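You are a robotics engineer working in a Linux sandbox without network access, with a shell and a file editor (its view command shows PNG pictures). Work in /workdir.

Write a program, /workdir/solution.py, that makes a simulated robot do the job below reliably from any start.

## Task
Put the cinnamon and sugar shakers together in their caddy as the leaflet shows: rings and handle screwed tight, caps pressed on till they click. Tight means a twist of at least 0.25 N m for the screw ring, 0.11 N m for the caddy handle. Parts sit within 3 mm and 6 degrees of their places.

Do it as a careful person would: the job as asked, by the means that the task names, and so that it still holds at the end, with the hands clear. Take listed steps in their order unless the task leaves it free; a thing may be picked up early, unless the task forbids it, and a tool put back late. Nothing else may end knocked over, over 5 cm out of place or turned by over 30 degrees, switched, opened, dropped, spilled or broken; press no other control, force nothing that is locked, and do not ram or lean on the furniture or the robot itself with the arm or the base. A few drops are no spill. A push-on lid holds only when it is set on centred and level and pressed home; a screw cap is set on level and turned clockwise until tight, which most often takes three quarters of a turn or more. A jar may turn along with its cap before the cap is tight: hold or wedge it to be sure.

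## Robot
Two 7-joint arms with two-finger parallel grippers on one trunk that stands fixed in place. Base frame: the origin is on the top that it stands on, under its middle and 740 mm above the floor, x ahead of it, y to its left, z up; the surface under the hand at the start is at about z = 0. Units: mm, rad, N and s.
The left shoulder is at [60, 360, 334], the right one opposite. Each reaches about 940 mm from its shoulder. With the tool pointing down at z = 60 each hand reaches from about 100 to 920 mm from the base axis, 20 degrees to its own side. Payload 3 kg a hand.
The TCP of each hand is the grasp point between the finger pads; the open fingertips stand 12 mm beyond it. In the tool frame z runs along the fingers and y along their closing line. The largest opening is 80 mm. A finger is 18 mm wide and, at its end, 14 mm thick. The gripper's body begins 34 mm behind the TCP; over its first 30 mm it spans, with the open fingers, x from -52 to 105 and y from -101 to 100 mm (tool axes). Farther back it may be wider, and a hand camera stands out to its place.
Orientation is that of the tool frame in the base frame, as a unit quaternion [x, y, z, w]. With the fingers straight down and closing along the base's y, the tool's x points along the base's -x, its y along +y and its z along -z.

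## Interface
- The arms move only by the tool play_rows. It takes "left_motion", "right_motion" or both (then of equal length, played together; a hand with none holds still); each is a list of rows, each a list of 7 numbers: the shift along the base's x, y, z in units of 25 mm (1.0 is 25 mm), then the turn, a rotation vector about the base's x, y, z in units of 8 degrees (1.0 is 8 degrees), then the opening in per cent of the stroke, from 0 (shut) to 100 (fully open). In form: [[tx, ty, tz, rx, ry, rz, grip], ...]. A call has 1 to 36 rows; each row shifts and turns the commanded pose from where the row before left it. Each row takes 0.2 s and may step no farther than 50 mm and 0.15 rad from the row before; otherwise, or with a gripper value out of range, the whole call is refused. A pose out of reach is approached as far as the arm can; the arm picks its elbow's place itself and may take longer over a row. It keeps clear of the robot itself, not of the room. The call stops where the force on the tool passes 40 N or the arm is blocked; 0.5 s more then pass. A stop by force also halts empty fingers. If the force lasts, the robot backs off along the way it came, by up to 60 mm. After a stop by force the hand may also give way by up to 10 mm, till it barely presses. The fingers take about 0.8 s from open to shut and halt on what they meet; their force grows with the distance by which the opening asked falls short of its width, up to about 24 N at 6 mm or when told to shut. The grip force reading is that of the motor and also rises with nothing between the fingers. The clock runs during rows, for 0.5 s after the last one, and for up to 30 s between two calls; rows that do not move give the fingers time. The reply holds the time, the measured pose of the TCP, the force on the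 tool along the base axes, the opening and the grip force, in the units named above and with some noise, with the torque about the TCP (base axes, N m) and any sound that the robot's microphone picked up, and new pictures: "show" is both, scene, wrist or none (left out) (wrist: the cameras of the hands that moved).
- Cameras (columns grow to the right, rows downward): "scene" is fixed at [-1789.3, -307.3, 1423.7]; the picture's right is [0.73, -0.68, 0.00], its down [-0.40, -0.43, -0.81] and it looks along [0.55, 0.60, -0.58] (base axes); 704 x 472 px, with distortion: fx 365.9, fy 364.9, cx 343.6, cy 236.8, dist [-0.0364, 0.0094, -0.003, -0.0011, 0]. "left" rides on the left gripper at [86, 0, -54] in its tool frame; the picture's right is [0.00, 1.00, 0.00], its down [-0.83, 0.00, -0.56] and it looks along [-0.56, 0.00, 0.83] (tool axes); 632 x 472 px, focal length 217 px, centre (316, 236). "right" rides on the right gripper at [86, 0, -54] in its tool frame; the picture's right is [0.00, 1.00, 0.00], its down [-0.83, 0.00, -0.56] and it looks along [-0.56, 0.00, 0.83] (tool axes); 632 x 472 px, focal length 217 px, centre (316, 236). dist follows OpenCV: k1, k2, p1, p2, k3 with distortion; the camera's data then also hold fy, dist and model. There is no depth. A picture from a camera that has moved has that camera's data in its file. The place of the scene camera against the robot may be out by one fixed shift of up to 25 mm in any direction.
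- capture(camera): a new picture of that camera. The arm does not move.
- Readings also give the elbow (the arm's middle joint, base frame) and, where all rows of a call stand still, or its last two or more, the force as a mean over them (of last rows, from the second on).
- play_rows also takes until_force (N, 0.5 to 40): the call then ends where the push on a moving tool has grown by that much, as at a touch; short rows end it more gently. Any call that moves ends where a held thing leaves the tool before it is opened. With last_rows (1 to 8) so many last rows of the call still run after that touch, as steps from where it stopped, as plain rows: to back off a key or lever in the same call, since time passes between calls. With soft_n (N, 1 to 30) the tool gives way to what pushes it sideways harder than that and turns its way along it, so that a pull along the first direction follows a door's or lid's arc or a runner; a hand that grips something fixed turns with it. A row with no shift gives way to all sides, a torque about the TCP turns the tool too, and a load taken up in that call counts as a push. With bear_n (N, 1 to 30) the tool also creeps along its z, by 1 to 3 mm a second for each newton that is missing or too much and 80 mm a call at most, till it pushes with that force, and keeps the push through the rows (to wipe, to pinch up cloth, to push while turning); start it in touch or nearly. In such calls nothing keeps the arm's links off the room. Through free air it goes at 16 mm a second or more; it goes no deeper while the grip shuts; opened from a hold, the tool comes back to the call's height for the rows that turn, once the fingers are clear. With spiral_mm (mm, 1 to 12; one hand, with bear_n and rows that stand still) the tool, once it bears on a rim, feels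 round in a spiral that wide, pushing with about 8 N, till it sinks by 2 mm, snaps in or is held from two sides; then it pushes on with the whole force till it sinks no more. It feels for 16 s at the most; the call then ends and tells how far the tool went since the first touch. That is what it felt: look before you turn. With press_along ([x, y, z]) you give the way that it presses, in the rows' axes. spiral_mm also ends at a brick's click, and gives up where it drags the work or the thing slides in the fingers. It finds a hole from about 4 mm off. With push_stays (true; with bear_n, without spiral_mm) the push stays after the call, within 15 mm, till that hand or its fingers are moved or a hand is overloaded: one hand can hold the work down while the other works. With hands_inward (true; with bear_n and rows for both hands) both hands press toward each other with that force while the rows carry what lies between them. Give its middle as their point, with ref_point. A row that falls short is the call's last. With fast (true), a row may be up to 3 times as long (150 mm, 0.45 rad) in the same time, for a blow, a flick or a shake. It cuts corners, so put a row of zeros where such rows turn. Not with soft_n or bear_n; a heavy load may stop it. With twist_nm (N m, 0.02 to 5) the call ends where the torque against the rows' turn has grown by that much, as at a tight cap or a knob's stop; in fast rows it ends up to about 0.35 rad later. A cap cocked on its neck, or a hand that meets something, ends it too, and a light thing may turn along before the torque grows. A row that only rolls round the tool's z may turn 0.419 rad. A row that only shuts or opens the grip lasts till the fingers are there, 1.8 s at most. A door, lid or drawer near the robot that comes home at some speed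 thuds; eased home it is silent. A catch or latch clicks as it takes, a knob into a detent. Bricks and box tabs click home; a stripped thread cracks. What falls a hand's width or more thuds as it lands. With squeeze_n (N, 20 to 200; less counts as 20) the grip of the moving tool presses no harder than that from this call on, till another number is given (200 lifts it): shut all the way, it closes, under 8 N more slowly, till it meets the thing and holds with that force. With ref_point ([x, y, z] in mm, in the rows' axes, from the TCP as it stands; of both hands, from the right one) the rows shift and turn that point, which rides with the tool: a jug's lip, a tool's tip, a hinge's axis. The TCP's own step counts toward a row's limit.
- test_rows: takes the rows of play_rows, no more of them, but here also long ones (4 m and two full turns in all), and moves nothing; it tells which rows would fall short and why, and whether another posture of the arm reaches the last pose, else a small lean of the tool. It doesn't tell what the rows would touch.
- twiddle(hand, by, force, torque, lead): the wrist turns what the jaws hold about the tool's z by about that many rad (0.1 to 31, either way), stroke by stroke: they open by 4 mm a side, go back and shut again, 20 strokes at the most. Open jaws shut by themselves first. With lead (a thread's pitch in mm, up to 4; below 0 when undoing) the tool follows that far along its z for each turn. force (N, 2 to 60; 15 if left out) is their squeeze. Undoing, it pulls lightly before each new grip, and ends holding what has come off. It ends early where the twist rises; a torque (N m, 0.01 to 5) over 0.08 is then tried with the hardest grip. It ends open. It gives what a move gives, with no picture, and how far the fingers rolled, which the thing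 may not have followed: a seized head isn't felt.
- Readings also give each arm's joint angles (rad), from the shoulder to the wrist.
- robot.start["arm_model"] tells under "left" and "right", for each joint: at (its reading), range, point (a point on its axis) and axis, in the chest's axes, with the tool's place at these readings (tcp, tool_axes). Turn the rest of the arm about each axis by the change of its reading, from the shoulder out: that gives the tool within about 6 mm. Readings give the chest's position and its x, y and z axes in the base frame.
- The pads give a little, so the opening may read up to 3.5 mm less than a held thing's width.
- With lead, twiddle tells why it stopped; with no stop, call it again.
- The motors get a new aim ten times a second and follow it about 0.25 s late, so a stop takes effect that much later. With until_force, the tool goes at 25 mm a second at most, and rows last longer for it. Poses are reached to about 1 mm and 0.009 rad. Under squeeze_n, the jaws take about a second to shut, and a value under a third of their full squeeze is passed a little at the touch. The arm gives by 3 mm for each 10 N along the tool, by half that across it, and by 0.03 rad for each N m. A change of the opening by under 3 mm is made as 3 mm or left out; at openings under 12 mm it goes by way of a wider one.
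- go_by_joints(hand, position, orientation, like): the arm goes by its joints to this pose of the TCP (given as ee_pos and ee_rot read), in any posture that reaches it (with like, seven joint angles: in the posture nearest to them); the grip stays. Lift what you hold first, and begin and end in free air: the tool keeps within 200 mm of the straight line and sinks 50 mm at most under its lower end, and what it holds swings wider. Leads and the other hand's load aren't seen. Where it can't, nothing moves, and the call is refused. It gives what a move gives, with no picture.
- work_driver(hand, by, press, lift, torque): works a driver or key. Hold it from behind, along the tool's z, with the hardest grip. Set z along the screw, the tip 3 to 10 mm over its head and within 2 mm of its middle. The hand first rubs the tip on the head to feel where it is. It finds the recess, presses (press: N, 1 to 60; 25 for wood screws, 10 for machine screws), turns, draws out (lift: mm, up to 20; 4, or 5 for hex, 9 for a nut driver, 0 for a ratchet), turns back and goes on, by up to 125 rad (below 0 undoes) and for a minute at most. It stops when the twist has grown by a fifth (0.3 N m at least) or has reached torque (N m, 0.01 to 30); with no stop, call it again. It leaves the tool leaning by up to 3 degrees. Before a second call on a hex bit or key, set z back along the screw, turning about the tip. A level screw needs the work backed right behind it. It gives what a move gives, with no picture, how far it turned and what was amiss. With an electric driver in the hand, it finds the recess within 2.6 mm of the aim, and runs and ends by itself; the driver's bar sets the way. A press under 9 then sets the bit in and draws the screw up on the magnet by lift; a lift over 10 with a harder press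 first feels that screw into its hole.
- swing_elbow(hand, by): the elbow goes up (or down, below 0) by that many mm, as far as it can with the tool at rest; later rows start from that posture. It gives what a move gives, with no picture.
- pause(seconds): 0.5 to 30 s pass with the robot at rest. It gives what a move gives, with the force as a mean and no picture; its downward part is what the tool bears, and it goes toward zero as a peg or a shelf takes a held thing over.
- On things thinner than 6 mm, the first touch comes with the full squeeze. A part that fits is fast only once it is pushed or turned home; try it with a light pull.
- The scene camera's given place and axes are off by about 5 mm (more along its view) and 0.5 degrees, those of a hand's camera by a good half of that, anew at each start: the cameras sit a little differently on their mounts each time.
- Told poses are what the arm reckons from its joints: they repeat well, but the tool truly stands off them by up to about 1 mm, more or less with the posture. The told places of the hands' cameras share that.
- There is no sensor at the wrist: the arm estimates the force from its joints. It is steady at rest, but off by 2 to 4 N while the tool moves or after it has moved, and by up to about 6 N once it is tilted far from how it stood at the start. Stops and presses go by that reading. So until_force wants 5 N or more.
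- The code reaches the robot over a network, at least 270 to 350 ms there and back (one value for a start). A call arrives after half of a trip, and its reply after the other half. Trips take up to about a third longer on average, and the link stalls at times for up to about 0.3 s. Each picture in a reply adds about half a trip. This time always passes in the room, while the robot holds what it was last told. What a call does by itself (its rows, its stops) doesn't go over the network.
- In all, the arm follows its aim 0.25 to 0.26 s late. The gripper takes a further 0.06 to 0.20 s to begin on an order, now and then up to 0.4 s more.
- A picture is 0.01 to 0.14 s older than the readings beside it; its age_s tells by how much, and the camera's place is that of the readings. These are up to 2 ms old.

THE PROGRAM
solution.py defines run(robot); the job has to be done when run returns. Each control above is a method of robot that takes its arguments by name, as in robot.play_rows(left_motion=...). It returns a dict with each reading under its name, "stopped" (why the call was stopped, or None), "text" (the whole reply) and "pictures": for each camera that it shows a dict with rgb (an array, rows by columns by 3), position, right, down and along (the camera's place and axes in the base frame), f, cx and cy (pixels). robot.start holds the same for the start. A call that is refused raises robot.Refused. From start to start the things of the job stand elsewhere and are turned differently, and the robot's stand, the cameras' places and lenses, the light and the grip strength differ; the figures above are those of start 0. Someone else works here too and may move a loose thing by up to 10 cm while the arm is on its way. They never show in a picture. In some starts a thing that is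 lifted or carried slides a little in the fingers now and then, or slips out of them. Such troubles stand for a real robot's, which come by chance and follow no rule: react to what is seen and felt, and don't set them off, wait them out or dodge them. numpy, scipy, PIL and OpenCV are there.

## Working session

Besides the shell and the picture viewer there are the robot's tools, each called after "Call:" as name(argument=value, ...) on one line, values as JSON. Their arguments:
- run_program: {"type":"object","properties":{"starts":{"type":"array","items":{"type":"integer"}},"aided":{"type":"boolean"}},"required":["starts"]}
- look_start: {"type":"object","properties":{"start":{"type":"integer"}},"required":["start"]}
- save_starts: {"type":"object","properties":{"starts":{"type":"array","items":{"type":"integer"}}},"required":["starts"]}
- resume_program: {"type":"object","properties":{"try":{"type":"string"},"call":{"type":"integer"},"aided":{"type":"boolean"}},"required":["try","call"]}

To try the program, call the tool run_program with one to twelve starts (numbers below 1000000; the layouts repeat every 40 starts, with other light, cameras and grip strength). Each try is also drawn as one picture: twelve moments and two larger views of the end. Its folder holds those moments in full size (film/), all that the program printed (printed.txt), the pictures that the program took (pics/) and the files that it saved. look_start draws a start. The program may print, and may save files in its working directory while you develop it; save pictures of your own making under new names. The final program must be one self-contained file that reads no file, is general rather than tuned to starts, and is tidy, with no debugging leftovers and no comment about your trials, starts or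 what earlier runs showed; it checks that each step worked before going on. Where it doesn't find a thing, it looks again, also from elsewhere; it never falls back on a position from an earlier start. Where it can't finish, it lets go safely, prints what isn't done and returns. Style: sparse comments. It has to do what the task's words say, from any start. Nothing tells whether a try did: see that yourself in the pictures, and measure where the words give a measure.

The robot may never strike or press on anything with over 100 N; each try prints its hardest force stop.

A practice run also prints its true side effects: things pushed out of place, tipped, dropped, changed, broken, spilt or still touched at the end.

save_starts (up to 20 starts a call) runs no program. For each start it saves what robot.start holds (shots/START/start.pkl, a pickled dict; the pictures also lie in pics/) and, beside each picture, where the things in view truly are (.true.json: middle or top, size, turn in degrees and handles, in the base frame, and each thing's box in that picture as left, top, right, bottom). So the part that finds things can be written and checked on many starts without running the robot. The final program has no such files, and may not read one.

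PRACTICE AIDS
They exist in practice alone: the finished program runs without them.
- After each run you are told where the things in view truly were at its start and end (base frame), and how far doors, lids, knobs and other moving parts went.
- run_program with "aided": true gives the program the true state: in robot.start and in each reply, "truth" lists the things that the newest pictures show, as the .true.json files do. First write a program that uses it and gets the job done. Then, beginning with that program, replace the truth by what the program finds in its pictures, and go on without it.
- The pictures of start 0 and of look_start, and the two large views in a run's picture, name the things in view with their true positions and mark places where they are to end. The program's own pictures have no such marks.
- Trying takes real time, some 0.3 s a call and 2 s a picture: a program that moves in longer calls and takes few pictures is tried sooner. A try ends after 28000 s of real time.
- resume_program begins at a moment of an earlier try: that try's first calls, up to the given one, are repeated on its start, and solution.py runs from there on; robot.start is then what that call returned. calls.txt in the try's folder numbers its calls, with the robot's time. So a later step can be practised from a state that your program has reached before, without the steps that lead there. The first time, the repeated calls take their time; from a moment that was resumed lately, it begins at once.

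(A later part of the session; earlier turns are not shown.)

```bash
cd /workdir && cat src/c_hand.py src/e_look.py
```

```text
# ---------------------------------------------------------------- moving a hand

class Hand:
    """One arm and its gripper. Rows are relative, so the commanded pose is kept track of here."""

    def __init__(self, robot, side, readings):
        self.robot, self.side, self.readings = robot, side, readings
        self.arm = Arm(readings, side)
        self.mount = np.zeros(6)
        self.grip = 80.
        self.load = None
        self.heard_click = False
        self.take_bearings()

    def read(self, what):
        return np.array(self.readings[f"{self.side}_{what}"], float)

    @property
    def q(self):
        return self.read("joint angles")

    @property
    def tcp(self):
        return self.read("ee_pos")

    @property
    def opening(self):
        return float(self.read("opening"))

    @property
    def tool(self):
        return Rotation.from_quat(self.read("ee_rot")).as_matrix()

    def take_bearings(self):
        """Take the pose from the readings; the wrist's joint tells how far round the yaw has gone."""
        self.pose = np.r_[self.tcp, self.arm.bearing(self.tcp) - self.arm.sense * self.q[6], 0]
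        self.settle(1)

    def settle(self, share):
        """Draw the commanded pose toward the measured one."""
        if share == 1:
            self.aim = self.tool
        else:
            off = Rotation.from_matrix(self.tool @ self.aim.T).as_rotvec()
            self.aim = Rotation.from_rotvec(share * off).as_matrix() @ self.aim
        across = self.aim[:, 1]
        yaw = self.pose[3] + wrap(np.arctan2(-across[0], across[1]) - self.pose[3])
        tilt = np.arctan2(-self.aim[:, 2] @ heading(yaw), -self.aim[2, 2])
        self.pose = np.r_[self.pose[:3] + share * (self.tcp - self.pose[:3]), yaw, tilt]

    def rows(self, poses):
        shifts = np.diff(np.vstack([self.pose[:3], poses[:, :3]]), axis=0)
        tools = np.concatenate([self.aim[None], axes(poses)])
        turns = Rotation.from_matrix(tools[1:] @ tools[:-1].swapaxes(1, 2)).as_rotvec()
        return np.c_[shifts / 25, turns / rad(8), np.full(len(poses), self.grip / .8)].tolist()

    def play(self, rows, **options):
        try:
            reply = self.robot.play_rows(**{f"{self.side}_motion": rows}, **options)
        except self.robot.Refused as refusal:
            raise Trouble(refusal) from None
        self.readings.update(reply)
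        self.heard_click |= any(line.startswith("heard") and ("snap" in line or "click" in line)
                                for line in reply["text"].splitlines())
        return reply

    def still(self, count, **options):
        return self.play([[0] * 6 + [self.grip / .8]] * count, **options)

    def move(self, *goals, step=40., turn=.12, free=True, **options):
        """Go through the goals; returns why the robot stopped short, or None."""
        poses = spaced([self.pose, *goals], step, turn)
        for part in np.array_split(poses, -(-len(poses) // 36)):
            stopped = self.play(self.rows(part), **options)["stopped"]
            if stopped:
                self.pose = part[norm((part - np.r_[self.tcp, 0, 0])[:, :3], axis=1).argmin()].copy()
                self.settle(1)
                return stopped
            self.pose, self.aim = part[-1].copy(), axes(part[-1])
            if free:
                self.settle(.3 if norm(self.tcp - self.pose[:3]) < 2.5 else 1)
        return None

    def travel(self, *goals, **options):
        """A move through free air, which must arrive."""
        stopped = self.move(*goals, **options)
        if stopped or norm(self.tcp - goals[-1][:3]) > 15:
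            raise Trouble(f"the {self.side} hand did not arrive: {stopped or 'out of reach'}")

    def can_follow(self, *goals):
        poses = spaced([self.pose, *goals], 150., .8)
        reply = self.robot.test_rows(**{f"{self.side}_motion": self.rows(poses)})
        return "fall short" not in reply["text"]

    def by_joints(self, pose, q):
        try:
            reply = self.robot.go_by_joints(hand=self.side, position=pose[:3].tolist(), like=q.tolist(),
                                            orientation=Rotation.from_matrix(axes(pose)).as_quat().tolist())
        except self.robot.Refused:
            return False
        self.readings.update(reply)
        self.pose = pose.copy()
        self.settle(1)
        if reply["stopped"]:
            self.rise_and_level()
        return not reply["stopped"]

    def rise_and_level(self):
        """Bring the jaws' line back to level after a stop that left it aslant."""
        roll = Rotation.from_matrix(axes(self.pose) @ self.aim.T).as_rotvec()
        self.play([[0, 0, .2, *roll / 16 / rad(8), self.grip / .8]] * 16)
        self.take_bearings()

    def jaws(self, opening):
        self.grip = float(np.clip(opening, 0, 80))
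        self.still(1)
        return self.opening

    def twiddle(self, **options):
        reply = self.robot.twiddle(hand=self.side, **options)
        self.readings.update(reply)
        self.take_bearings()
        log("twiddle", self.tcp, self.q, self.opening, [l for l in reply["text"].splitlines() if not l.startswith(("left_", "right_", "chest", "head", "time"))])
        return reply["stopped"]

    def look(self):
        reply = self.robot.capture(camera=self.side)
        self.readings.update(reply)
        return View(reply["pictures"][self.side], self)


# ---------------------------------------------------------------- looking about

PARTS = {JAR: ("cinnamon shaker", "sugar shaker"), SIEVE: ("gold sieve", "silver sieve"),
         RING: ("first ring", "second ring"), CAP: ("brown cap", "white cap")}
NAMES = {CADDY: ("caddy",), HOLDER: ("holder",), **PARTS}
SCANS = (((110, 340, 570), (-350, -120)), ((230, 460, 720), (-560, -240, 0)))
CAMERA = np.array([86., 0., -54.])


class Looker:
    """Keeps the picture of the room up to date."""

    def __init__(self, robot):
        self.robot, self.readings = robot, dict(robot.start)
        self.hands = [Hand(robot, side, self.readings) for side in ("left", "right")]
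        self.room = Room()
        self.things = self.room.things
        self.planner = Planner(self.room, self.hands)
        self.lost, self.unsure = [], set()

    def withdraw(self, hand, other=None):
        """Raise the empty hand to where it may go by its joints."""
        if hand.pose[2] < headroom(hand.pose) - 10:
            top = self.planner.ascent(Stance(hand, hand.pose, hand.q), hand.pose, other=other)
            hand.move(raised(hand, hand.pose, 400)[0] if top is None else top)

    def jump(self, hand, pose, q):
        """Go by the joints from one high place to another; False if there is no way."""
        return any(all(hand.by_joints(*leg) for leg in way) for way in self.planner.hops(hand, pose, q))

    def park(self, hand):
        rest = self.planner.parked[hand]
        if norm(hand.pose[:3] - rest.pose[:3]) > 20:
            self.withdraw(hand)
            if not self.jump(hand, rest.pose, rest.q):
                hand.move(raised(hand, hand.pose, 520)[0])
                self.jump(hand, rest.pose, rest.q)

    def take_stance(self, stance, pose, opening, skip=(), other=None):
        """Bring the empty hand to the pose, from which it can go on to the stance."""
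        hand = stance.hand
        top = self.planner.ascent(stance, pose, skip, other)
        if top is None:
            top = self.planner.thorough().ascent(stance, pose, skip, other)
        if top is None:
            return False
        if other is None:
            self.park(self.planner.other(hand))
        self.withdraw(hand)
        q, _ = hand.arm.solve(top[None], stance.guess(top[None]))
        hand.grip = opening
        if not (self.jump(hand, top, q[0]) and hand.can_follow(pose, stance.pose)):
            return False
        hand.travel(pose)
        return True

    def scan(self, lines):
        """Views of the table from high above, along lines at these y for the left and the right hand."""
        views = []
        for hand, ys in zip(self.hands, lines):
            poses = []
            for count, y in enumerate(ys):
                for x, z, tilt in ((390, 380, 24), (230, 350, 34))[::-1 if count % 2 else 1]:
                    pose = np.array([x, y, z, 0, rad(tilt)])
                    poses.append(moved(pose, -axes(pose) @ CAMERA))
            self.park(self.planner.other(hand))
            self.withdraw(hand)
            top = moved(poses[0], 50 * UP)
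            if self.jump(hand, top, hand.arm.solve(top[None])[0][0]):
                for pose in poses:
                    hand.move(pose, step=48)
                    views.append(hand.look())
        return views

    def pirouette(self, hand, middle):
        """Views all round from one place, which show how the camera sits on its mount."""
        side = np.sign(hand.arm.base[1])
        for x, z in ((320, 200), (280, 200), (360, 200), (280, 290)):
            point = np.array([x, side * min(side * middle + 60, 60), z])
            poses = np.array([[*point, hand.arm.bearing(point) + side * turn, 0] for turn in (1.5, 0, -1.5, -3)])
            stance = Stance(hand, poses[0], hand.arm.solve(poses[:1])[0][0])
            if self.planner.is_clear(stance, poses, 80., 10) and self.take_stance(stance, poses[0], 80.):
                return [hand.look() for pose in poses if not hand.move(pose, turn=.145)]
        return []

    def overlook(self, point, yaws=None):
        """A view from above the point, if a hand can get there."""
        for height in (205, 280):
            stances = [stance for hand in self.hands for stance in self.planner.stances(
                hand, np.r_[point[:2], height], [0], 80., step=rad(30), yaws=yaws)]
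            for stance in sorted(stances, key=lambda s: s.cost + abs(s.q[6]))[:3]:
                if self.take_stance(stance, stance.pose, 80.):
                    return [stance.hand.look()]
        return []

    def survey(self):
        """Find and name all the things, and chart what else stands on the table."""
        for hand in self.hands:
            hand.travel(np.r_[hand.pose[:2], max(380, hand.pose[2]), hand.pose[3:]])
        kinds = [kind for kind, names in NAMES.items() for _ in names]
        views = self.scan(SCANS[0])
        found = identify(views, kinds)
        if not found:
            raise Trouble("the parts are not to be seen")
        for foot, yaw in find_leaflets(bare_table(views, with_handle(found))):
            self.room.add_leaflet(foot, yaw)
        for hand in self.hands[::-1]:
            views += self.pirouette(hand, np.mean([thing.pos[1] for thing in found]))
        calibrate(views, self.hands, with_handle(found))
        found = identify(views, kinds)
        calibrate(views, self.hands, with_handle(found))
        tints = {thing: warmth(views, thing) for thing in found}
        for lines in SCANS[::-1]:
            missing = list((Counter(kinds) - Counter(thing.kind for thing in tints)).elements())
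            if missing:
                more = self.scan(lines)
                tints.update({thing: warmth(more, thing) for thing in identify(more, missing, tints)})
                views += more
        for kind, names in NAMES.items():
            alike = sorted((thing for thing in tints if thing.kind is kind), key=tints.get, reverse=True)
            if len(alike) < len(names):
                raise Trouble(f"the {' or the '.join(names)} is not to be seen")
            for thing, name in zip(alike, names):
                thing.name = name
        self.things.update({thing.name: thing for thing in with_handle(tints)})
        self.room.mark_clutter(bare_table(views, self.things.values()))
        self.read_labels(views)

    def read_labels(self, views):
        """Turn the caddy's x toward the sugar's well."""
        caddy = self.things["caddy"]
        evidence = label_side(views, caddy, self.things.values())
        for yaw in caddy.yaw + rad([90, -90, 55, -55, 125, -125]):
            if abs(evidence) < .7:
                evidence += label_side(self.overlook(caddy.pos - 120 * heading(yaw), yaw + rad([0, -25, 25])),
                                       caddy, self.things.values())
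        log("labels", evidence)
        if abs(evidence) < .2:
            raise Trouble("the caddy's labels are not to be seen")
        caddy.yaw += np.pi * (evidence < 0)

    def group(self, thing):
        """The thing and all that rests on it."""
        return [thing] + [other for other in self.things.values() if other.rests_on(thing)]

    def pin(self, view, thing):
        """Put the thing's place right by the view; False if it is not there."""
        for part in self.group(thing)[1:] if thing.kind is CADDY else ():
            place = round((part.pos - thing.pos) @ heading(thing.yaw) / WELL_OFFSET)
            part.pos = thing.pos + place * WELL_OFFSET * heading(thing.yaw) + part.pos * UP
        if not pinpoint(view, self.group(thing), self.things.values(), 15. if thing.kind.block else 9.):
            return False
        for part in self.planner.tower(thing):
            part.pos = np.r_[thing.pos[:2], part.pos[2]]
        return True

    def follow(self, view, thing, around=None, fallen=False):
        """Search the view for a thing that has gone elsewhere on the table."""
        group = self.group(thing)
        if thing.kind is CADDY and len(group) > 1:
            return pinpoint(view, group, self.things.values(), 110.)
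        around = thing.middle if around is None else around
        match = seek(view, thing, self.room, around, thing.kind.rests if fallen else ())
        if match and thing.kind.block:
            mover(group)([*(match.pos - thing.pos)[:2], wrap(2 * (match.yaw - thing.yaw)) / 2])
        elif match:
            thing.pos, thing.yaw, thing.pitch = match.pos, match.yaw, match.pitch
        return match is not None

    def regain(self, view, thing, around=None):
        """Search the view for a thing that has gone elsewhere together with what it rests on."""
        return self.follow(view, thing.base, around) and self.pin(view, thing)

    def review(self, view, but):
        """Follow the other things that the view shows to have been moved."""
        for thing in self.things.values():
            if thing.on is None and thing is not but and norm(thing.pos - view.position) < 400:
                score, count = likeness(view, thing, self.things.values())
                if count > 55 and score < .3:
                    log("doubt", thing.name, round(score, 2), count)
                    self.follow(view, thing)

    def spot(self, hand, thing):
        """Look at the thing and put its place right; False if it is not where it was."""
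        view = hand.look()
        if thing in self.unsure:
            self.unsure.remove(thing)
            self.follow(view, thing, fallen=True)
        there = self.pin(view, thing)
        if not (there or (self.regain(view, thing) if thing.on else self.follow(view, thing, fallen=True))):
            self.lost.append(thing)
        self.review(view, thing.base)
        return there

    def inspect(self, hand, under):
        """Look at the part in hand and at its seat; False if the view shows that the seat is not there."""
        view = hand.look()
        measure_load(view, hand)
        hidden = sum(len(view.trace(thing, self.things.values())[0]) for thing in self.group(under)) < 30
        return hidden or self.pin(view, under) or self.regain(view, under)

    def search_views(self, point):
        """Views from above the point, from round about, then of the whole table, each with the point it shows best."""
        for shift in (0, *circle(130, 0, 4)):
            yield from ((view, point + shift) for view in self.overlook(point + shift))
        for lines in SCANS:
            yield from ((view, view.position * [1, 1, 0]) for view in self.scan(lines))

    def find_lost(self):
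        """Look for what has gone missing: in its seat, if it has one, and on the table."""
        while self.lost:
            thing = self.lost.pop()
            under = thing.on
            for view, around in self.search_views(thing.middle):
                if under and (self.pin(view, thing) or self.regain(view, thing, around)):
                    break
                thing.on = None
                if len(self.group(thing)) == 1 or not under:
                    if self.follow(view, thing, around, fallen=True):
                        self.unsure.add(thing)
                        break
                thing.on = under
            else:
                raise Trouble(f"the {thing.name} is not to be found")
```

```bash
cd /workdir && sed -n 1,240p src/d_plan.py
```

```text
# ---------------------------------------------------------------- planning

YAW_STEP = rad(15)
MIDDLE = np.array([380., 0., 0.])
FINGER_POINTS = finger_points(0).size // 3
HOLD_HEIGHT, TURN_HEIGHT = 60., 96.
RIGHTING_TILTS = rad([0, -12, -22, -26, -28, 45, 48, 55])


def backed(pose, distance):
    """The pose drawn back along the fingers."""
    return moved(pose, -np.asarray(distance, float)[..., None] * axes(pose)[..., 2])


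def raised(hand, pose, height):
    """Places at that height to go up to: toward easy reach, straight up, off the other arm, back along the fingers."""
    rise = max(0., height - pose[2])
    out = (pose[:3] - hand.arm.base) * [1, 1, 0]
    wrist = norm((out - 150 * axes(pose)[:, 2])[:2])
    easier = out / norm(out) * np.clip(np.clip(wrist, 360, 640) - wrist, -rise, rise)
    off = (pose[:3] - hand.arm.base * [1, -1, 1]) * [1, 1, 0]
    shifts = [easier, 0, off / norm(off) * min(rise, 150), heading(pose[3]) * rise * np.tan(np.clip(pose[4], -.8, .8))]
    return [moved(pose, rise * UP + shift) for shift in shifts]


def headroom(pose):
    """The height from which a hand at that tilt may go by its joints."""
    return 335 + 45 * abs(pose[4])


def jaw_widths(part):
    """The opening of the jaws on the part and round it; an upturned sieve offers only its flange."""
    return (48., 65.) if part.kind is SIEVE and part.pitch > rad(150) else (part.kind.width, part.kind.opening)


@dataclass
class Load:
    """A part in the jaws: its foot and its axis in the tool's frame, and how it and the tool stood at the grip."""
    part: Thing
    foot: np.ndarray
    axis: np.ndarray
    origin: Thing
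    taken: np.ndarray

    @classmethod
    def of(cls, part, pose):
        tool = axes(pose)
        return cls(part, (part.pos - pose[:3]) @ tool * [1, 0, 1], part.axis @ tool * [1, 0, 1], copy(part), pose.copy())

    def pose(self, foot, yaw, tilt):
        """The tool's pose at that yaw and tilt which puts the part's foot there."""
        pose = np.r_[foot, yaw, tilt]
        return moved(pose, -axes(pose) @ self.foot)

    def landed(self, pose):
        """The part as it comes to rest on the table, if it is let go with the tool at that pose."""
        x, y, z = axes(pose) @ self.axis
        yaw = np.arctan2(y, x) if self.origin.pitch else self.origin.yaw + pose[3] - self.taken[3]
        pitch = min(rad([0, *self.part.kind.rests]), key=lambda rest: abs(rest - np.arctan2(np.hypot(x, y), z)))
        middle = pose[:3] + axes(pose) @ (self.foot + self.axis * self.part.kind.height / 2)
        return replace(self.part, yaw=yaw).laid(middle, pitch)

    def points(self):
        """Points on the part's skin in the tool's frame, and as many where it would be had it slid down."""
        skin = self.origin.outline()
        return np.vstack([skin, skin - self.part.kind.sag * UP]) @ axes(self.taken) + self.foot


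@dataclass
class Stance:
    hand: Hand
    pose: np.ndarray
    q: np.ndarray
    cost: float = 0.

    def guess(self, poses):
        """Joint angles near to those for other poses."""
        arm, q = self.hand.arm, np.tile(self.q, (len(poses), 1))
        swing = arm.bearing(poses) - arm.bearing(self.pose)
        q[:, 0] += arm.sense * swing
        q[:, 6] += arm.sense * (swing - poses[:, 3] + self.pose[3])
        return q

    def gap(self, points):
        """Distance of each point from this arm and its open hand."""
        local = (points - self.pose[:3]) @ axes(self.pose)
        gap = ball_gap(points, self.hand.arm.balls(self.q[None])[0], Arm.RADII)
        fingers = [[[-9, -52, -8], [9, 52, 12]], [[-9, -66, -34], [9, 66, -8]]]
        for low, high in np.concatenate([HAND_BOXES, fingers]):
            gap = np.minimum(gap, norm(np.maximum(0, np.maximum(low - local, local - high)), axis=-1))
        return gap


class Planner:
    def __init__(self, room, hands):
        self.room, self.hands = room, hands
        self.margin, self.short, self.step, self.tilts = 6., 0., YAW_STEP, rad([0, 15, 30, 45])
        self.parked = {}
        for hand in hands:
            side = np.sign(hand.arm.base[1])
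            pose = np.array([310, 890 * side, 420, rad(65) * side, 0])
            self.parked[hand] = Stance(hand, pose, hand.arm.solve(pose[None])[0][0])

    def thorough(self):
        """A planner that searches more finely and goes closer to things."""
        planner = copy(self)
        planner.margin, planner.short, planner.step = 2.5, 5., rad(5)
        planner.tilts = rad([0, 8, -12, 15, -22, 22, 30, 38, 45, 60, 75])
        return planner

    def other(self, hand):
        return self.hands[hand is self.hands[0]]

    @staticmethod
    def gap_to_arm(hand, poses, q, opening, other):
        links = other.gap(hand.arm.balls(q)) - Arm.RADII
        return np.minimum(other.gap(placed(hand_points(opening), poses)).min(1), links.min(1))

    @staticmethod
    def gap_to_table(points):
        """The fingers may all but touch the table."""
        return points[..., 2] + np.where(np.arange(points.shape[-2]) < FINGER_POINTS, 14, -2)

    def gap_to_shoulders(self, hand, points):
        """Distance from the space round the arms' bases that the robot keeps a hand out of."""
        bases = [(*h.arm.base[:2], 0, 0, 0, 94, 122, 0) for h in self.hands]
        base = self.other(hand).arm.base
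        shoulder = base + np.array([[0, 0, 170], [0, 0, 330], [15, 20, 450], [80, -35, 342]]) * [1, np.sign(base[1]), 1]
        return np.minimum(prism_gap(points, bases), ball_gap(points, shoulder, np.array([92, 110, 112, 90])))

    def clearance(self, hand, poses, q, opening, skip=(), other=None):
        points, balls = placed(hand_points(opening), poses), hand.arm.balls(q)
        lower = balls[:, Arm.LOWER]
        links = np.min([self.room.gap(lower), self.gap_to_shoulders(hand, lower), lower[..., 2]], 0)
        gaps = [self.room.gap(points, skip), self.gap_to_shoulders(hand, points), self.gap_to_table(points),
                links - Arm.RADII[Arm.LOWER], ball_gap(points, balls[:, Arm.UPPER], Arm.RADII[Arm.UPPER])]
        room = np.hstack(gaps).min(1)
        return np.minimum(room, self.gap_to_arm(hand, poses, q, opening, other)) if other else room

    def stances(self, hand, point, tilts, opening, skip=(), step=None, yaws=None, short=0., from_above=False):
        """The ways in which the hand can stand at the point (or short of it, on the side away from its camera) and come there."""
        arm, bearing = hand.arm, hand.arm.bearing(point)
        wrist = np.arange(rad(-225), rad(135), step or self.step) if yaws is None else \
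            wrap(arm.sense * (bearing - yaws) + rad(45)) - rad(45)
        poses = np.array([[*point, bearing - arm.sense * w, tilt] for tilt in tilts for w in wrist])
        poses[:, :3] += short * heading(poses[:, 3])
        points = placed(hand_points(opening)[::3], poses)
        poses = poses[np.minimum(self.room.gap(points, skip), points[..., 2] + 14).min(1) > self.margin]
        if not len(poses):
            return []
        q, ok = arm.solve(poses)
        poses, q = poses[ok], q[ok]
        if not len(q):
            return []
        away = moved(poses, 70 * UP) if from_above else backed(poses, 70.)
        q_away, ok = arm.solve(away, q, steps=14)
        room = np.minimum(self.clearance(hand, poses, q, opening, skip),
                          self.clearance(hand, away, q_away, opening, skip))
        slack = np.minimum(q - arm.low, arm.high - q)
        cost = (np.maximum(0, 18 - room) ** 2 / 30 + 8 * np.maximum(0, .5 - slack).sum(1)
                + 6 * np.maximum(0, 1.2 - q[:, 3]) + np.abs(q[:, 2]) + .5 * np.abs(q[:, 4]))
        found = [Stance(hand, *row) for row in zip(poses, q, cost)]
        return [s for s, good in zip(found, ok & (room > self.margin)) if good]

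    def is_clear(self, stance, goals, opening, margin=0., skip=(), other=None, load=None):
        """Whether the arm, in a posture like the stance's, can pass the goals; the margin holds between the ends."""
        hand, poses = stance.hand, np.vstack([goals[0], spaced(goals, 22., .2)])
        q, ok = hand.arm.solve(poses, stance.guess(poses), steps=25)
        if not ok.all():
            return False
        room = self.clearance(hand, poses, q, opening, skip, other)
        if load is not None:
            room = np.minimum(room, self.room.gap(placed(load, poses), skip).min(1))
        from_ends = np.minimum(*[norm(poses[:, :3] - end[:3], axis=1) for end in (goals[0], goals[-1])])
        return (room > np.maximum(self.margin / 2, np.minimum(margin, from_ends / 9))).all()

    def ascent(self, stance, pose, skip=(), other=None):
        """A free place high over the pose, from which the arm may go by its joints."""
        for top in raised(stance.hand, pose, headroom(pose)):
            if self.is_clear(stance, [pose, top], 72., self.margin, skip, other):
                return top
        return None

    def hops(self, hand, pose, q):
        """Clear ways to the pose by the joints, as poses with their joint angles, the most direct first."""
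        arm = hand.arm
        for shares, height in [([], 0), *product(([.5], [0, .5], [0, .5, 1]), (400, 520))]:
            start, end = np.array([[arm.bearing(hand.pose), hand.q[6]], [arm.bearing(pose), q[6]]])
            vias = [np.r_[arm.base + 440 * heading(bearing) + height * UP, bearing - arm.sense * wrist, 0]
                    for bearing, wrist in start + np.outer(shares, end - start)]
            angles = [hand.q, *(arm.solve(via[None])[0][0] for via in vias), q]
            path = np.vstack([np.linspace(*leg, 12) for leg in zip(angles, angles[1:])])
            tcp, tool, _, _ = arm.forward(path)
            gaps = np.minimum(self.room.gap(hand_points(80.)[::2] @ tool.swapaxes(1, 2) + tcp[:, None]).min(1),
                              (self.room.gap(arm.balls(path)) - Arm.RADII)[:, Arm.LOWER].min(1))
            if gaps.min() > min(35, gaps[0] - 4, gaps[-1] - 4) and (shares or abs(end - start)[0] < rad(75)):
                yield zip([*vias, pose], angles[1:])

    def skims(self, start, goal, part, load):
        """Ways from start to goal that rise only as far as things in the way demand, the lowest first."""
        body = np.vstack([load, hand_points(part.kind.width)[::2]])
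        count = int(np.clip(max(norm((goal - start)[:3]) / 25, norm((goal - start)[3:]) / .2), 4, 28))
        shares, lifts = np.linspace(0, 1, count), np.arange(0, 240, 12.)
        across = heading(np.arctan2(*(goal - start)[1::-1]) + np.pi / 2)
        ways = []
        for bulge in (0, 45, -45, 100, -100):
            way = moved(np.linspace(start, goal, count), np.outer(bulge * np.sin(np.pi * shares), across))
            way[:, 2] = min(start[2], goal[2])
            points = placed(body, way)[:, None] + lifts[:, None, None] * UP
            from_ends = np.minimum(*[norm((way - end)[:, :2], axis=1) for end in (start, goal)])
            blocked = (np.minimum(self.room.gap(points, [part]), points[..., 2]).min(2)
                       < np.clip(from_ends / 8, self.margin / 2 + 2, 15)[:, None])
            floor = way[:, 2] + np.where(blocked, lifts + 12, 0).max(1)
            floor[[0, -1]] = np.maximum(floor[[0, -1]], [start[2], goal[2]])
            apart = norm(way[:, None, :2] - way[:, :2], axis=-1)
            way[:, 2] = (floor - 1.2 * np.maximum(0, apart - 1.2 * np.diag(apart, 1).mean())).max(1)
            drop = placed(load, way)[..., 2].min(1)
            ways.append(((drop + 15 + part.kind.sag).mean() * (np.diag(apart, 1).sum() + 1), way))
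        return [way for _, way in sorted(ways, key=first_item)]

    @staticmethod
    def arcs(hand, start, goal):
        """Ways from start to goal round the arm's base, ever higher."""
        arm = hand.arm
        for height in np.arange(start[2] + 20, 380, 40):
            for first, last in zip(raised(hand, start, height), raised(hand, goal, height)):
                way = np.linspace(first, last, 9)
                reach = np.linspace(*[norm((pose[:3] - arm.base)[:2]) for pose in (first, last)], 9)
                way[:, :2] = (arm.base + reach[:, None]
                              * heading(np.linspace(arm.bearing(first), arm.bearing(last), 9)))[:, :2]
                way[1:, 2] = np.maximum(first[2], last[2] - np.maximum(0, norm((way - last)[1:, :2], axis=1) - 90))
                yield way

    def carry(self, take, start, goal, end, load):
        """The lowest free way from start to goal with the load in hand; it goes on to the end."""
        part, points = load.part, load.points()
        for way in chain(self.skims(start, goal, part, points), self.arcs(take.hand, start, goal)):
            if self.is_clear(take, [start, *way, goal, end], part.kind.width, 12, [part], load=points):
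```

```bash
cd /workdir && sed -n 241,480p src/d_plan.py
```

```text
                return [start, *way, goal]
        return None

    def route(self, take, put, part, goal):
        """The way from one stance to a place near the other, from which the camera sees both part and seat."""
        load = Load.of(part, take.pose)
        skin = np.split(load.points(), 2)[0]
        if not goal.on and self.room.gap(placed(skin, put.pose), [part]).min() < 8:
            return None
        landed = load.landed(put.pose)
        if landed.pitch and not any(self.without([part]).transfers(landed, landed.righted(landed.middle))):
            return None
        height = part.kind.entry + 30 if goal.on else part.lift
        for rise, back in ((0, 40), (0, 0), (25, 40), (75, 40), (75, 0))[3 * (part.kind is HANDLE):]:
            above = moved(put.pose, (height + rise) * UP)
            hover = moved(above, back * bool(goal.on) * heading(put.pose[3]))
            if self.is_clear(put, [hover, above], part.kind.width, 8, [part], load=load.points()):
                return self.carry(take, moved(take.pose, part.lift * UP), hover, above, load)
        return None

    def tower(self, thing):
        """The thing and the round parts under it."""
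        return [t for t in self.room.things.values() if t.kind.stack and (t is thing or thing.rests_on(t))]

    @staticmethod
    def grip_point(part, tilt):
        """Where the jaws take the part: on its axis, with the pads clear of the table, a flange or a knob."""
        kind, tips = part.kind, 2 + 12 * np.cos(tilt) + 9 * abs(np.sin(tilt))
        height = max(kind.grip, tips + 7.5 * (kind is SIEVE)) + 4 * (kind is JAR and tilt > rad(20))
        height -= 3.5 * (kind is HANDLE and (part.lying or tilt > rad(40)))
        point = part.pos + part.axis * (min(22, kind.height) if part.pitch > rad(150) else height)
        return np.r_[point[:2], max(point[2], tips)]

    def takes(self, hand, part, tilt, way_round):
        """Stances that grip the part, across it if it is long or lies on its side."""
        point, yaws, short = self.grip_point(part, tilt), None, self.short * np.sign(tilt)
        if part.kind is CADDY:
            yaws, short = part.yaw + rad([90, 270]), 0.
        elif part.lying:
            point, yaws, short = point + self.short * UP, part.yaw + rad([90 + 90 * way_round]), 0.
        return self.stances(hand, point, [tilt], jaw_widths(part)[1], [part, *self.tower(part)], yaws=yaws, short=short)

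    def puts(self, take, part, goal, way_round):
        """Stances that set the part down as the goal shows it, once it is taken so."""
        tilt = take.pose[4] + way_round * (part.pitch - goal.pitch)
        short, _, z, _, _ = Load.of(part, take.pose).pose(goal.pos * UP, 0., tilt)
        return self.stances(take.hand, np.r_[goal.pos[:2], z], [tilt], jaw_widths(part)[1],
                            [part, *(self.tower(goal.on) if goal.on else ())], short=short,
                            yaws=goal.yaw + rad([90, 270]) if part.kind is CADDY else None)

    def transfers(self, part, goal):
        """Pairs of stances that take the part and set it down at the goal, the better ones of each sort first."""
        waiting, tilts = [], self.tilts if part.pitch == goal.pitch else RIGHTING_TILTS
        for tilt in tilts:
            for hand, way_round in product(self.hands, (1, -1) if part.pitch else (1,)):
                takes = self.takes(hand, part, tilt, way_round)
                puts = takes and self.puts(takes[0], part, goal, way_round)
                pairs = []
                for take in takes:
                    options = [(take.cost + put.cost + 9 * abs(tilt) + .5 * abs(put.q[6] - take.q[6]), take, put)
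                               for put in puts if part.kind is not CADDY
                               or abs(np.sin(put.pose[3] - take.pose[3] - goal.yaw + part.yaw)) < .1]
                    pairs += sorted(options, key=first_item)[:1]
                pairs.sort(key=first_item)
                waiting += [(cost + rank, take, put) for rank, (cost, take, put) in enumerate(pairs[:6])]
            waiting.sort(key=first_item)
            while waiting and (tilt == tilts[-1] or waiting[0][0] < 9 * abs(tilt) + 3):
                yield waiting.pop(0)

    def escapes(self, part):
        """Shifts by which the part can slide on the table, those that end where it is easy to take first."""
        rest, skin = self.without([part]), part.pos + part.outline()
        least, options = min(1., rest.room.gap(skin).min() - 1), []
        for turn, length in product(range(0, 360, 90 if part.lying else 30), (30, 65)):
            shift = length * heading(part.yaw + rad(turn))
            if rest.room.gap(skin + np.linspace(0, shift, 6)[:, None]).min() > least:
                there = replace(part, pos=part.pos + shift)
                easy = any(rest.takes(hand, there, tilt, way_round)
                           for tilt, hand, way_round in product(rad([0, 30]), self.hands, (1, -1)))
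                options.append((norm(there.middle - MIDDLE) - 2 * rest.room.gap(there.middle) - 500 * easy, shift))
        return [shift for _, shift in sorted(options, key=first_item)]

    def nips(self, hand, part, opening):
        """Stances that only just get hold of a standing part."""
        if part.kind is CADDY:
            walls = part.pos + np.mgrid[-1:2:2, -1:2:2, 1:2].reshape(3, -1).T * [WELL_OFFSET, 32, CADDY.grip] @ part.frame.T
            return [stance for wall in walls for stance in self.stances(
                hand, wall, rad([0, 15]), opening, [part], yaws=part.yaw + rad([0, 180]))]
        return [replace(stance, cost=stance.cost + 2 * short) for short in (10, 14, 18) for tilt in rad([30, 45, 60])
                for stance in self.stances(hand, self.grip_point(part, tilt), [tilt], opening, [part], short=short)]

    def pushes(self, hand, part, shift):
        """Stances with the shut fingertips behind a fallen part."""
        ahead, skin = shift / norm(shift), part.pos + part.outline()
        back = (part.middle + ahead * ((skin - part.middle) @ ahead).min()) * [1, 1, 0]
        for share, off in product((.1, .45, .7), (14, 22)):
            point = back - off * ahead + (12 + share * skin[:, 2].max()) * UP
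            yield from self.stances(hand, point, rad([0, 20, -20, 40, 55]), 0., step=rad(20))

    def drags(self, part):
        """Ways to slide a part out of a tight corner: a stance, the pose to go on to, and the opening to come with."""
        opening = 0. if part.lying else 30. if part.kind is CADDY else jaw_widths(part)[1]
        nips = [stance for hand in self.hands for stance in self.nips(hand, part, opening)] if opening else []
        for shift in self.escapes(part)[:8]:
            stances = nips if opening else [stance for hand in self.hands for stance in self.pushes(hand, part, shift)]
            for stance in sorted(stances, key=lambda s: s.cost + s.pose[2] / 10)[::3][:6]:
                end = moved(stance.pose, shift * (1 + 8 * part.lying / norm(shift)) + UP)
                if self.is_clear(stance, [stance.pose, end, backed(end, 70.)], opening, skip=[part]):
                    yield stance, end, opening

    @staticmethod
    def windows(stances, count, step=YAW_STEP):
        """Runs of so many neighbouring stances, each listed clockwise."""
        stances = sorted(stances, key=lambda s: -s.pose[3])
        runs = [stances[i:i + count] for i in range(len(stances) - count + 1)]
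        return [run for run in runs if run[0].pose[3] - run[-1].pose[3] < (count - .5) * step]

    def sweep(self, ring, tower):
        """The cheapest wide run of upright stances for turning the ring."""
        runs = []
        for hand in self.hands:
            stances = self.stances(hand, np.r_[ring.pos[:2], RING.seat + 12], [0], RING.opening, tower)
            runs += [run for count in (5, 7, 9, 11, 13) for run in self.windows(stances, count)]
        return min(runs, key=lambda run: max(s.cost for s in run) + 30 / len(run), default=None)

    def duets(self, jar, skip):
        """A stance that holds the jar from the side with a run of stances that turn its ring, best first."""
        found, foot, step = [], jar.pos * [1, 1, 0], YAW_STEP / 2
        for holder in self.hands:
            turner = self.other(holder)
            holds = self.stances(holder, foot + UP * HOLD_HEIGHT, rad([83, 76, 68]), 72., skip, step,
                                 short=6., from_above=True)
            turns = holds and self.stances(turner, foot + UP * TURN_HEIGHT, rad([-45, -35, -27, 45, 60]), 68.,
                                           skip, step)
            for hold in sorted(holds, key=lambda s: s.cost)[:30]:
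                facing = [s for s in turns if np.sign(s.pose[4]) * np.cos(s.pose[3] - hold.pose[3]) < -.7]
                if len(facing) < 3:
                    continue
                gaps = self.gap_to_arm(turner, np.array([s.pose for s in facing]), np.array([s.q for s in facing]),
                                       68., hold)
                free = [Stance(turner, s.pose, s.q, s.cost + max(0, 13 - gap) ** 2 / 12)
                        for s, gap in zip(facing, gaps) if gap > 5]
                runs = [run for tilt in {s.pose[4] for s in free}
                        for run in self.windows([s for s in free if s.pose[4] == tilt], 3, step)]
                if runs:
                    run = min(runs, key=lambda run: max(s.cost for s in run))
                    found.append((hold.cost + max(s.cost for s in run), hold, run))
        for cost, hold, run in sorted(found, key=first_item):
            if (self.ascent(hold, moved(hold.pose, 70 * UP)) is not None
                    and self.ascent(run[0], backed(run[0].pose, 70.), skip, hold) is not None):
                yield cost, hold, run

    def imagine(self, things):
        planner = copy(self)
        planner.room = copy(self.room)
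        planner.room.things = {t.name: t for t in things}
        return planner

    def without(self, things):
        return self.imagine(t for t in self.room.things.values() if t not in things)

    def loose(self):
        return [t for t in self.room.things.values() if t.kind.stack and t.kind is not HANDLE and t.on is None]

    def in_way(self, points, but=None):
        return [t for t in self.loose() if t is not but and prism_gap(points, t.prisms()).min() < self.margin + 3]

    def station_cost(self, caddy):
        """How hard both rings would be to tighten with the caddy standing so."""
        things = [caddy] + [t for t in self.room.things.values() if t.kind in (HANDLE, HOLDER)]
        towers = []
        for side in (-1, 1):
            well = caddy.pos + side * WELL_OFFSET * heading(caddy.yaw)
            towers.append([Thing(f"{side} {n}", kind, well + UP * foot)
                           for n, (kind, foot) in enumerate(((JAR, JAR.seat), (SIEVE, SIEVE.seat), (RING, RING_HOME)))])
        planner, worst = self.imagine(things + towers[0] + towers[1]), 0.
        for tower in towers:
            duets = list(islice(planner.duets(tower[0], tower), 2))
            if len(duets) < 2 or not planner.sweep(tower[2], tower):
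                return np.inf
            worst = max(worst, duets[1][0])
        return worst

    def stations(self, caddy):
        """Places for the caddy that leave both hands room, with the parts that lie in the way."""
        loose = self.loose()
        firm = self.without([caddy, *loose])
        handle = self.room.things["handle"].pos
        trials, ranks = [], []
        for x, y, yaw in np.mgrid[260:470:20, -340:350:20, 0:180:20].reshape(3, -1).T:
            trial = Thing("caddy", CADDY, np.array([x, y, 0.]), rad(yaw))
            rim = trial.pos + trial.outline()
            if firm.room.gap(rim).min() < 25:
                continue
            gaps = prism_gap(np.array([t.pos for t in loose]), trial.prisms())
            in_way = [t for t, gap in zip(loose, gaps) if gap < (58 if t.kind is JAR else 44)]
            trials.append((trial, in_way))
            ranks.append(5 * len(in_way) + max(0, 340 - x) / 20 + abs(y) / 90 + 2 * abs(np.cos(trial.yaw))
                         + max(0, 260 - norm(trial.pos - handle)) / 20
                         + max(0, 90 - prism_gap(rim, self.room.leaflets).min()) / 25)
        ranks, found = np.array(ranks), []
        places = np.array([[*t.pos[:2], 60 * np.cos(2 * t.yaw), 60 * np.sin(2 * t.yaw)] for t, _ in trials])
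        for count in range(70):
            best = ranks.argmin()
            trial, in_way = trials[best]
            cost = self.station_cost(trial) + 3 * len(in_way) + max(0, abs(trial.pos[1]) - 120) / 50
            ranks += np.maximum(0, 1 - norm(places - places[best], axis=1) / 70) * (3 if cost > 30 else 1)
            ranks[best] = np.inf
            if np.isfinite(cost):
                found.append((cost, trial, in_way))
            if found and min(f[0] for f in found) < 7 + count / 5:
                break
        return [f[1:] for f in sorted(found, key=first_item)]

    def free_spots(self, part, avoid):
        """Places on the table where the part can be set aside, away from the points to avoid."""
        feet = np.mgrid[150:520:15., -450:560:15., 0:1].reshape(3, -1).T
        radius = norm((part.pos + part.outline() - part.middle)[:, :2], axis=1).max()
        gap = self.room.gap(feet + UP, [part])
        if len(avoid):
            gap = np.minimum(gap, ball_gap(feet, avoid * [1, 1, 0], 10.))
        easy = np.abs([norm(feet - hand.arm.base, axis=1) - 520 for hand in self.hands])
        rank = (np.maximum(0, 75 - gap + radius) + np.maximum(0, easy - 170).sum(0) / 8
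                + np.maximum(0, 150 - self.room.gap(feet + 140 * UP, [part])) / 6 + norm(feet - part.pos, axis=1) / 30)
        rank[gap < radius + 14] = np.inf
        spots = []
        while len(spots) < 8 and np.isfinite(rank.min()):
            spots.append(feet[rank.argmin()])
            rank[norm(feet - spots[-1], axis=1) < 50] = np.inf
        return spots
```

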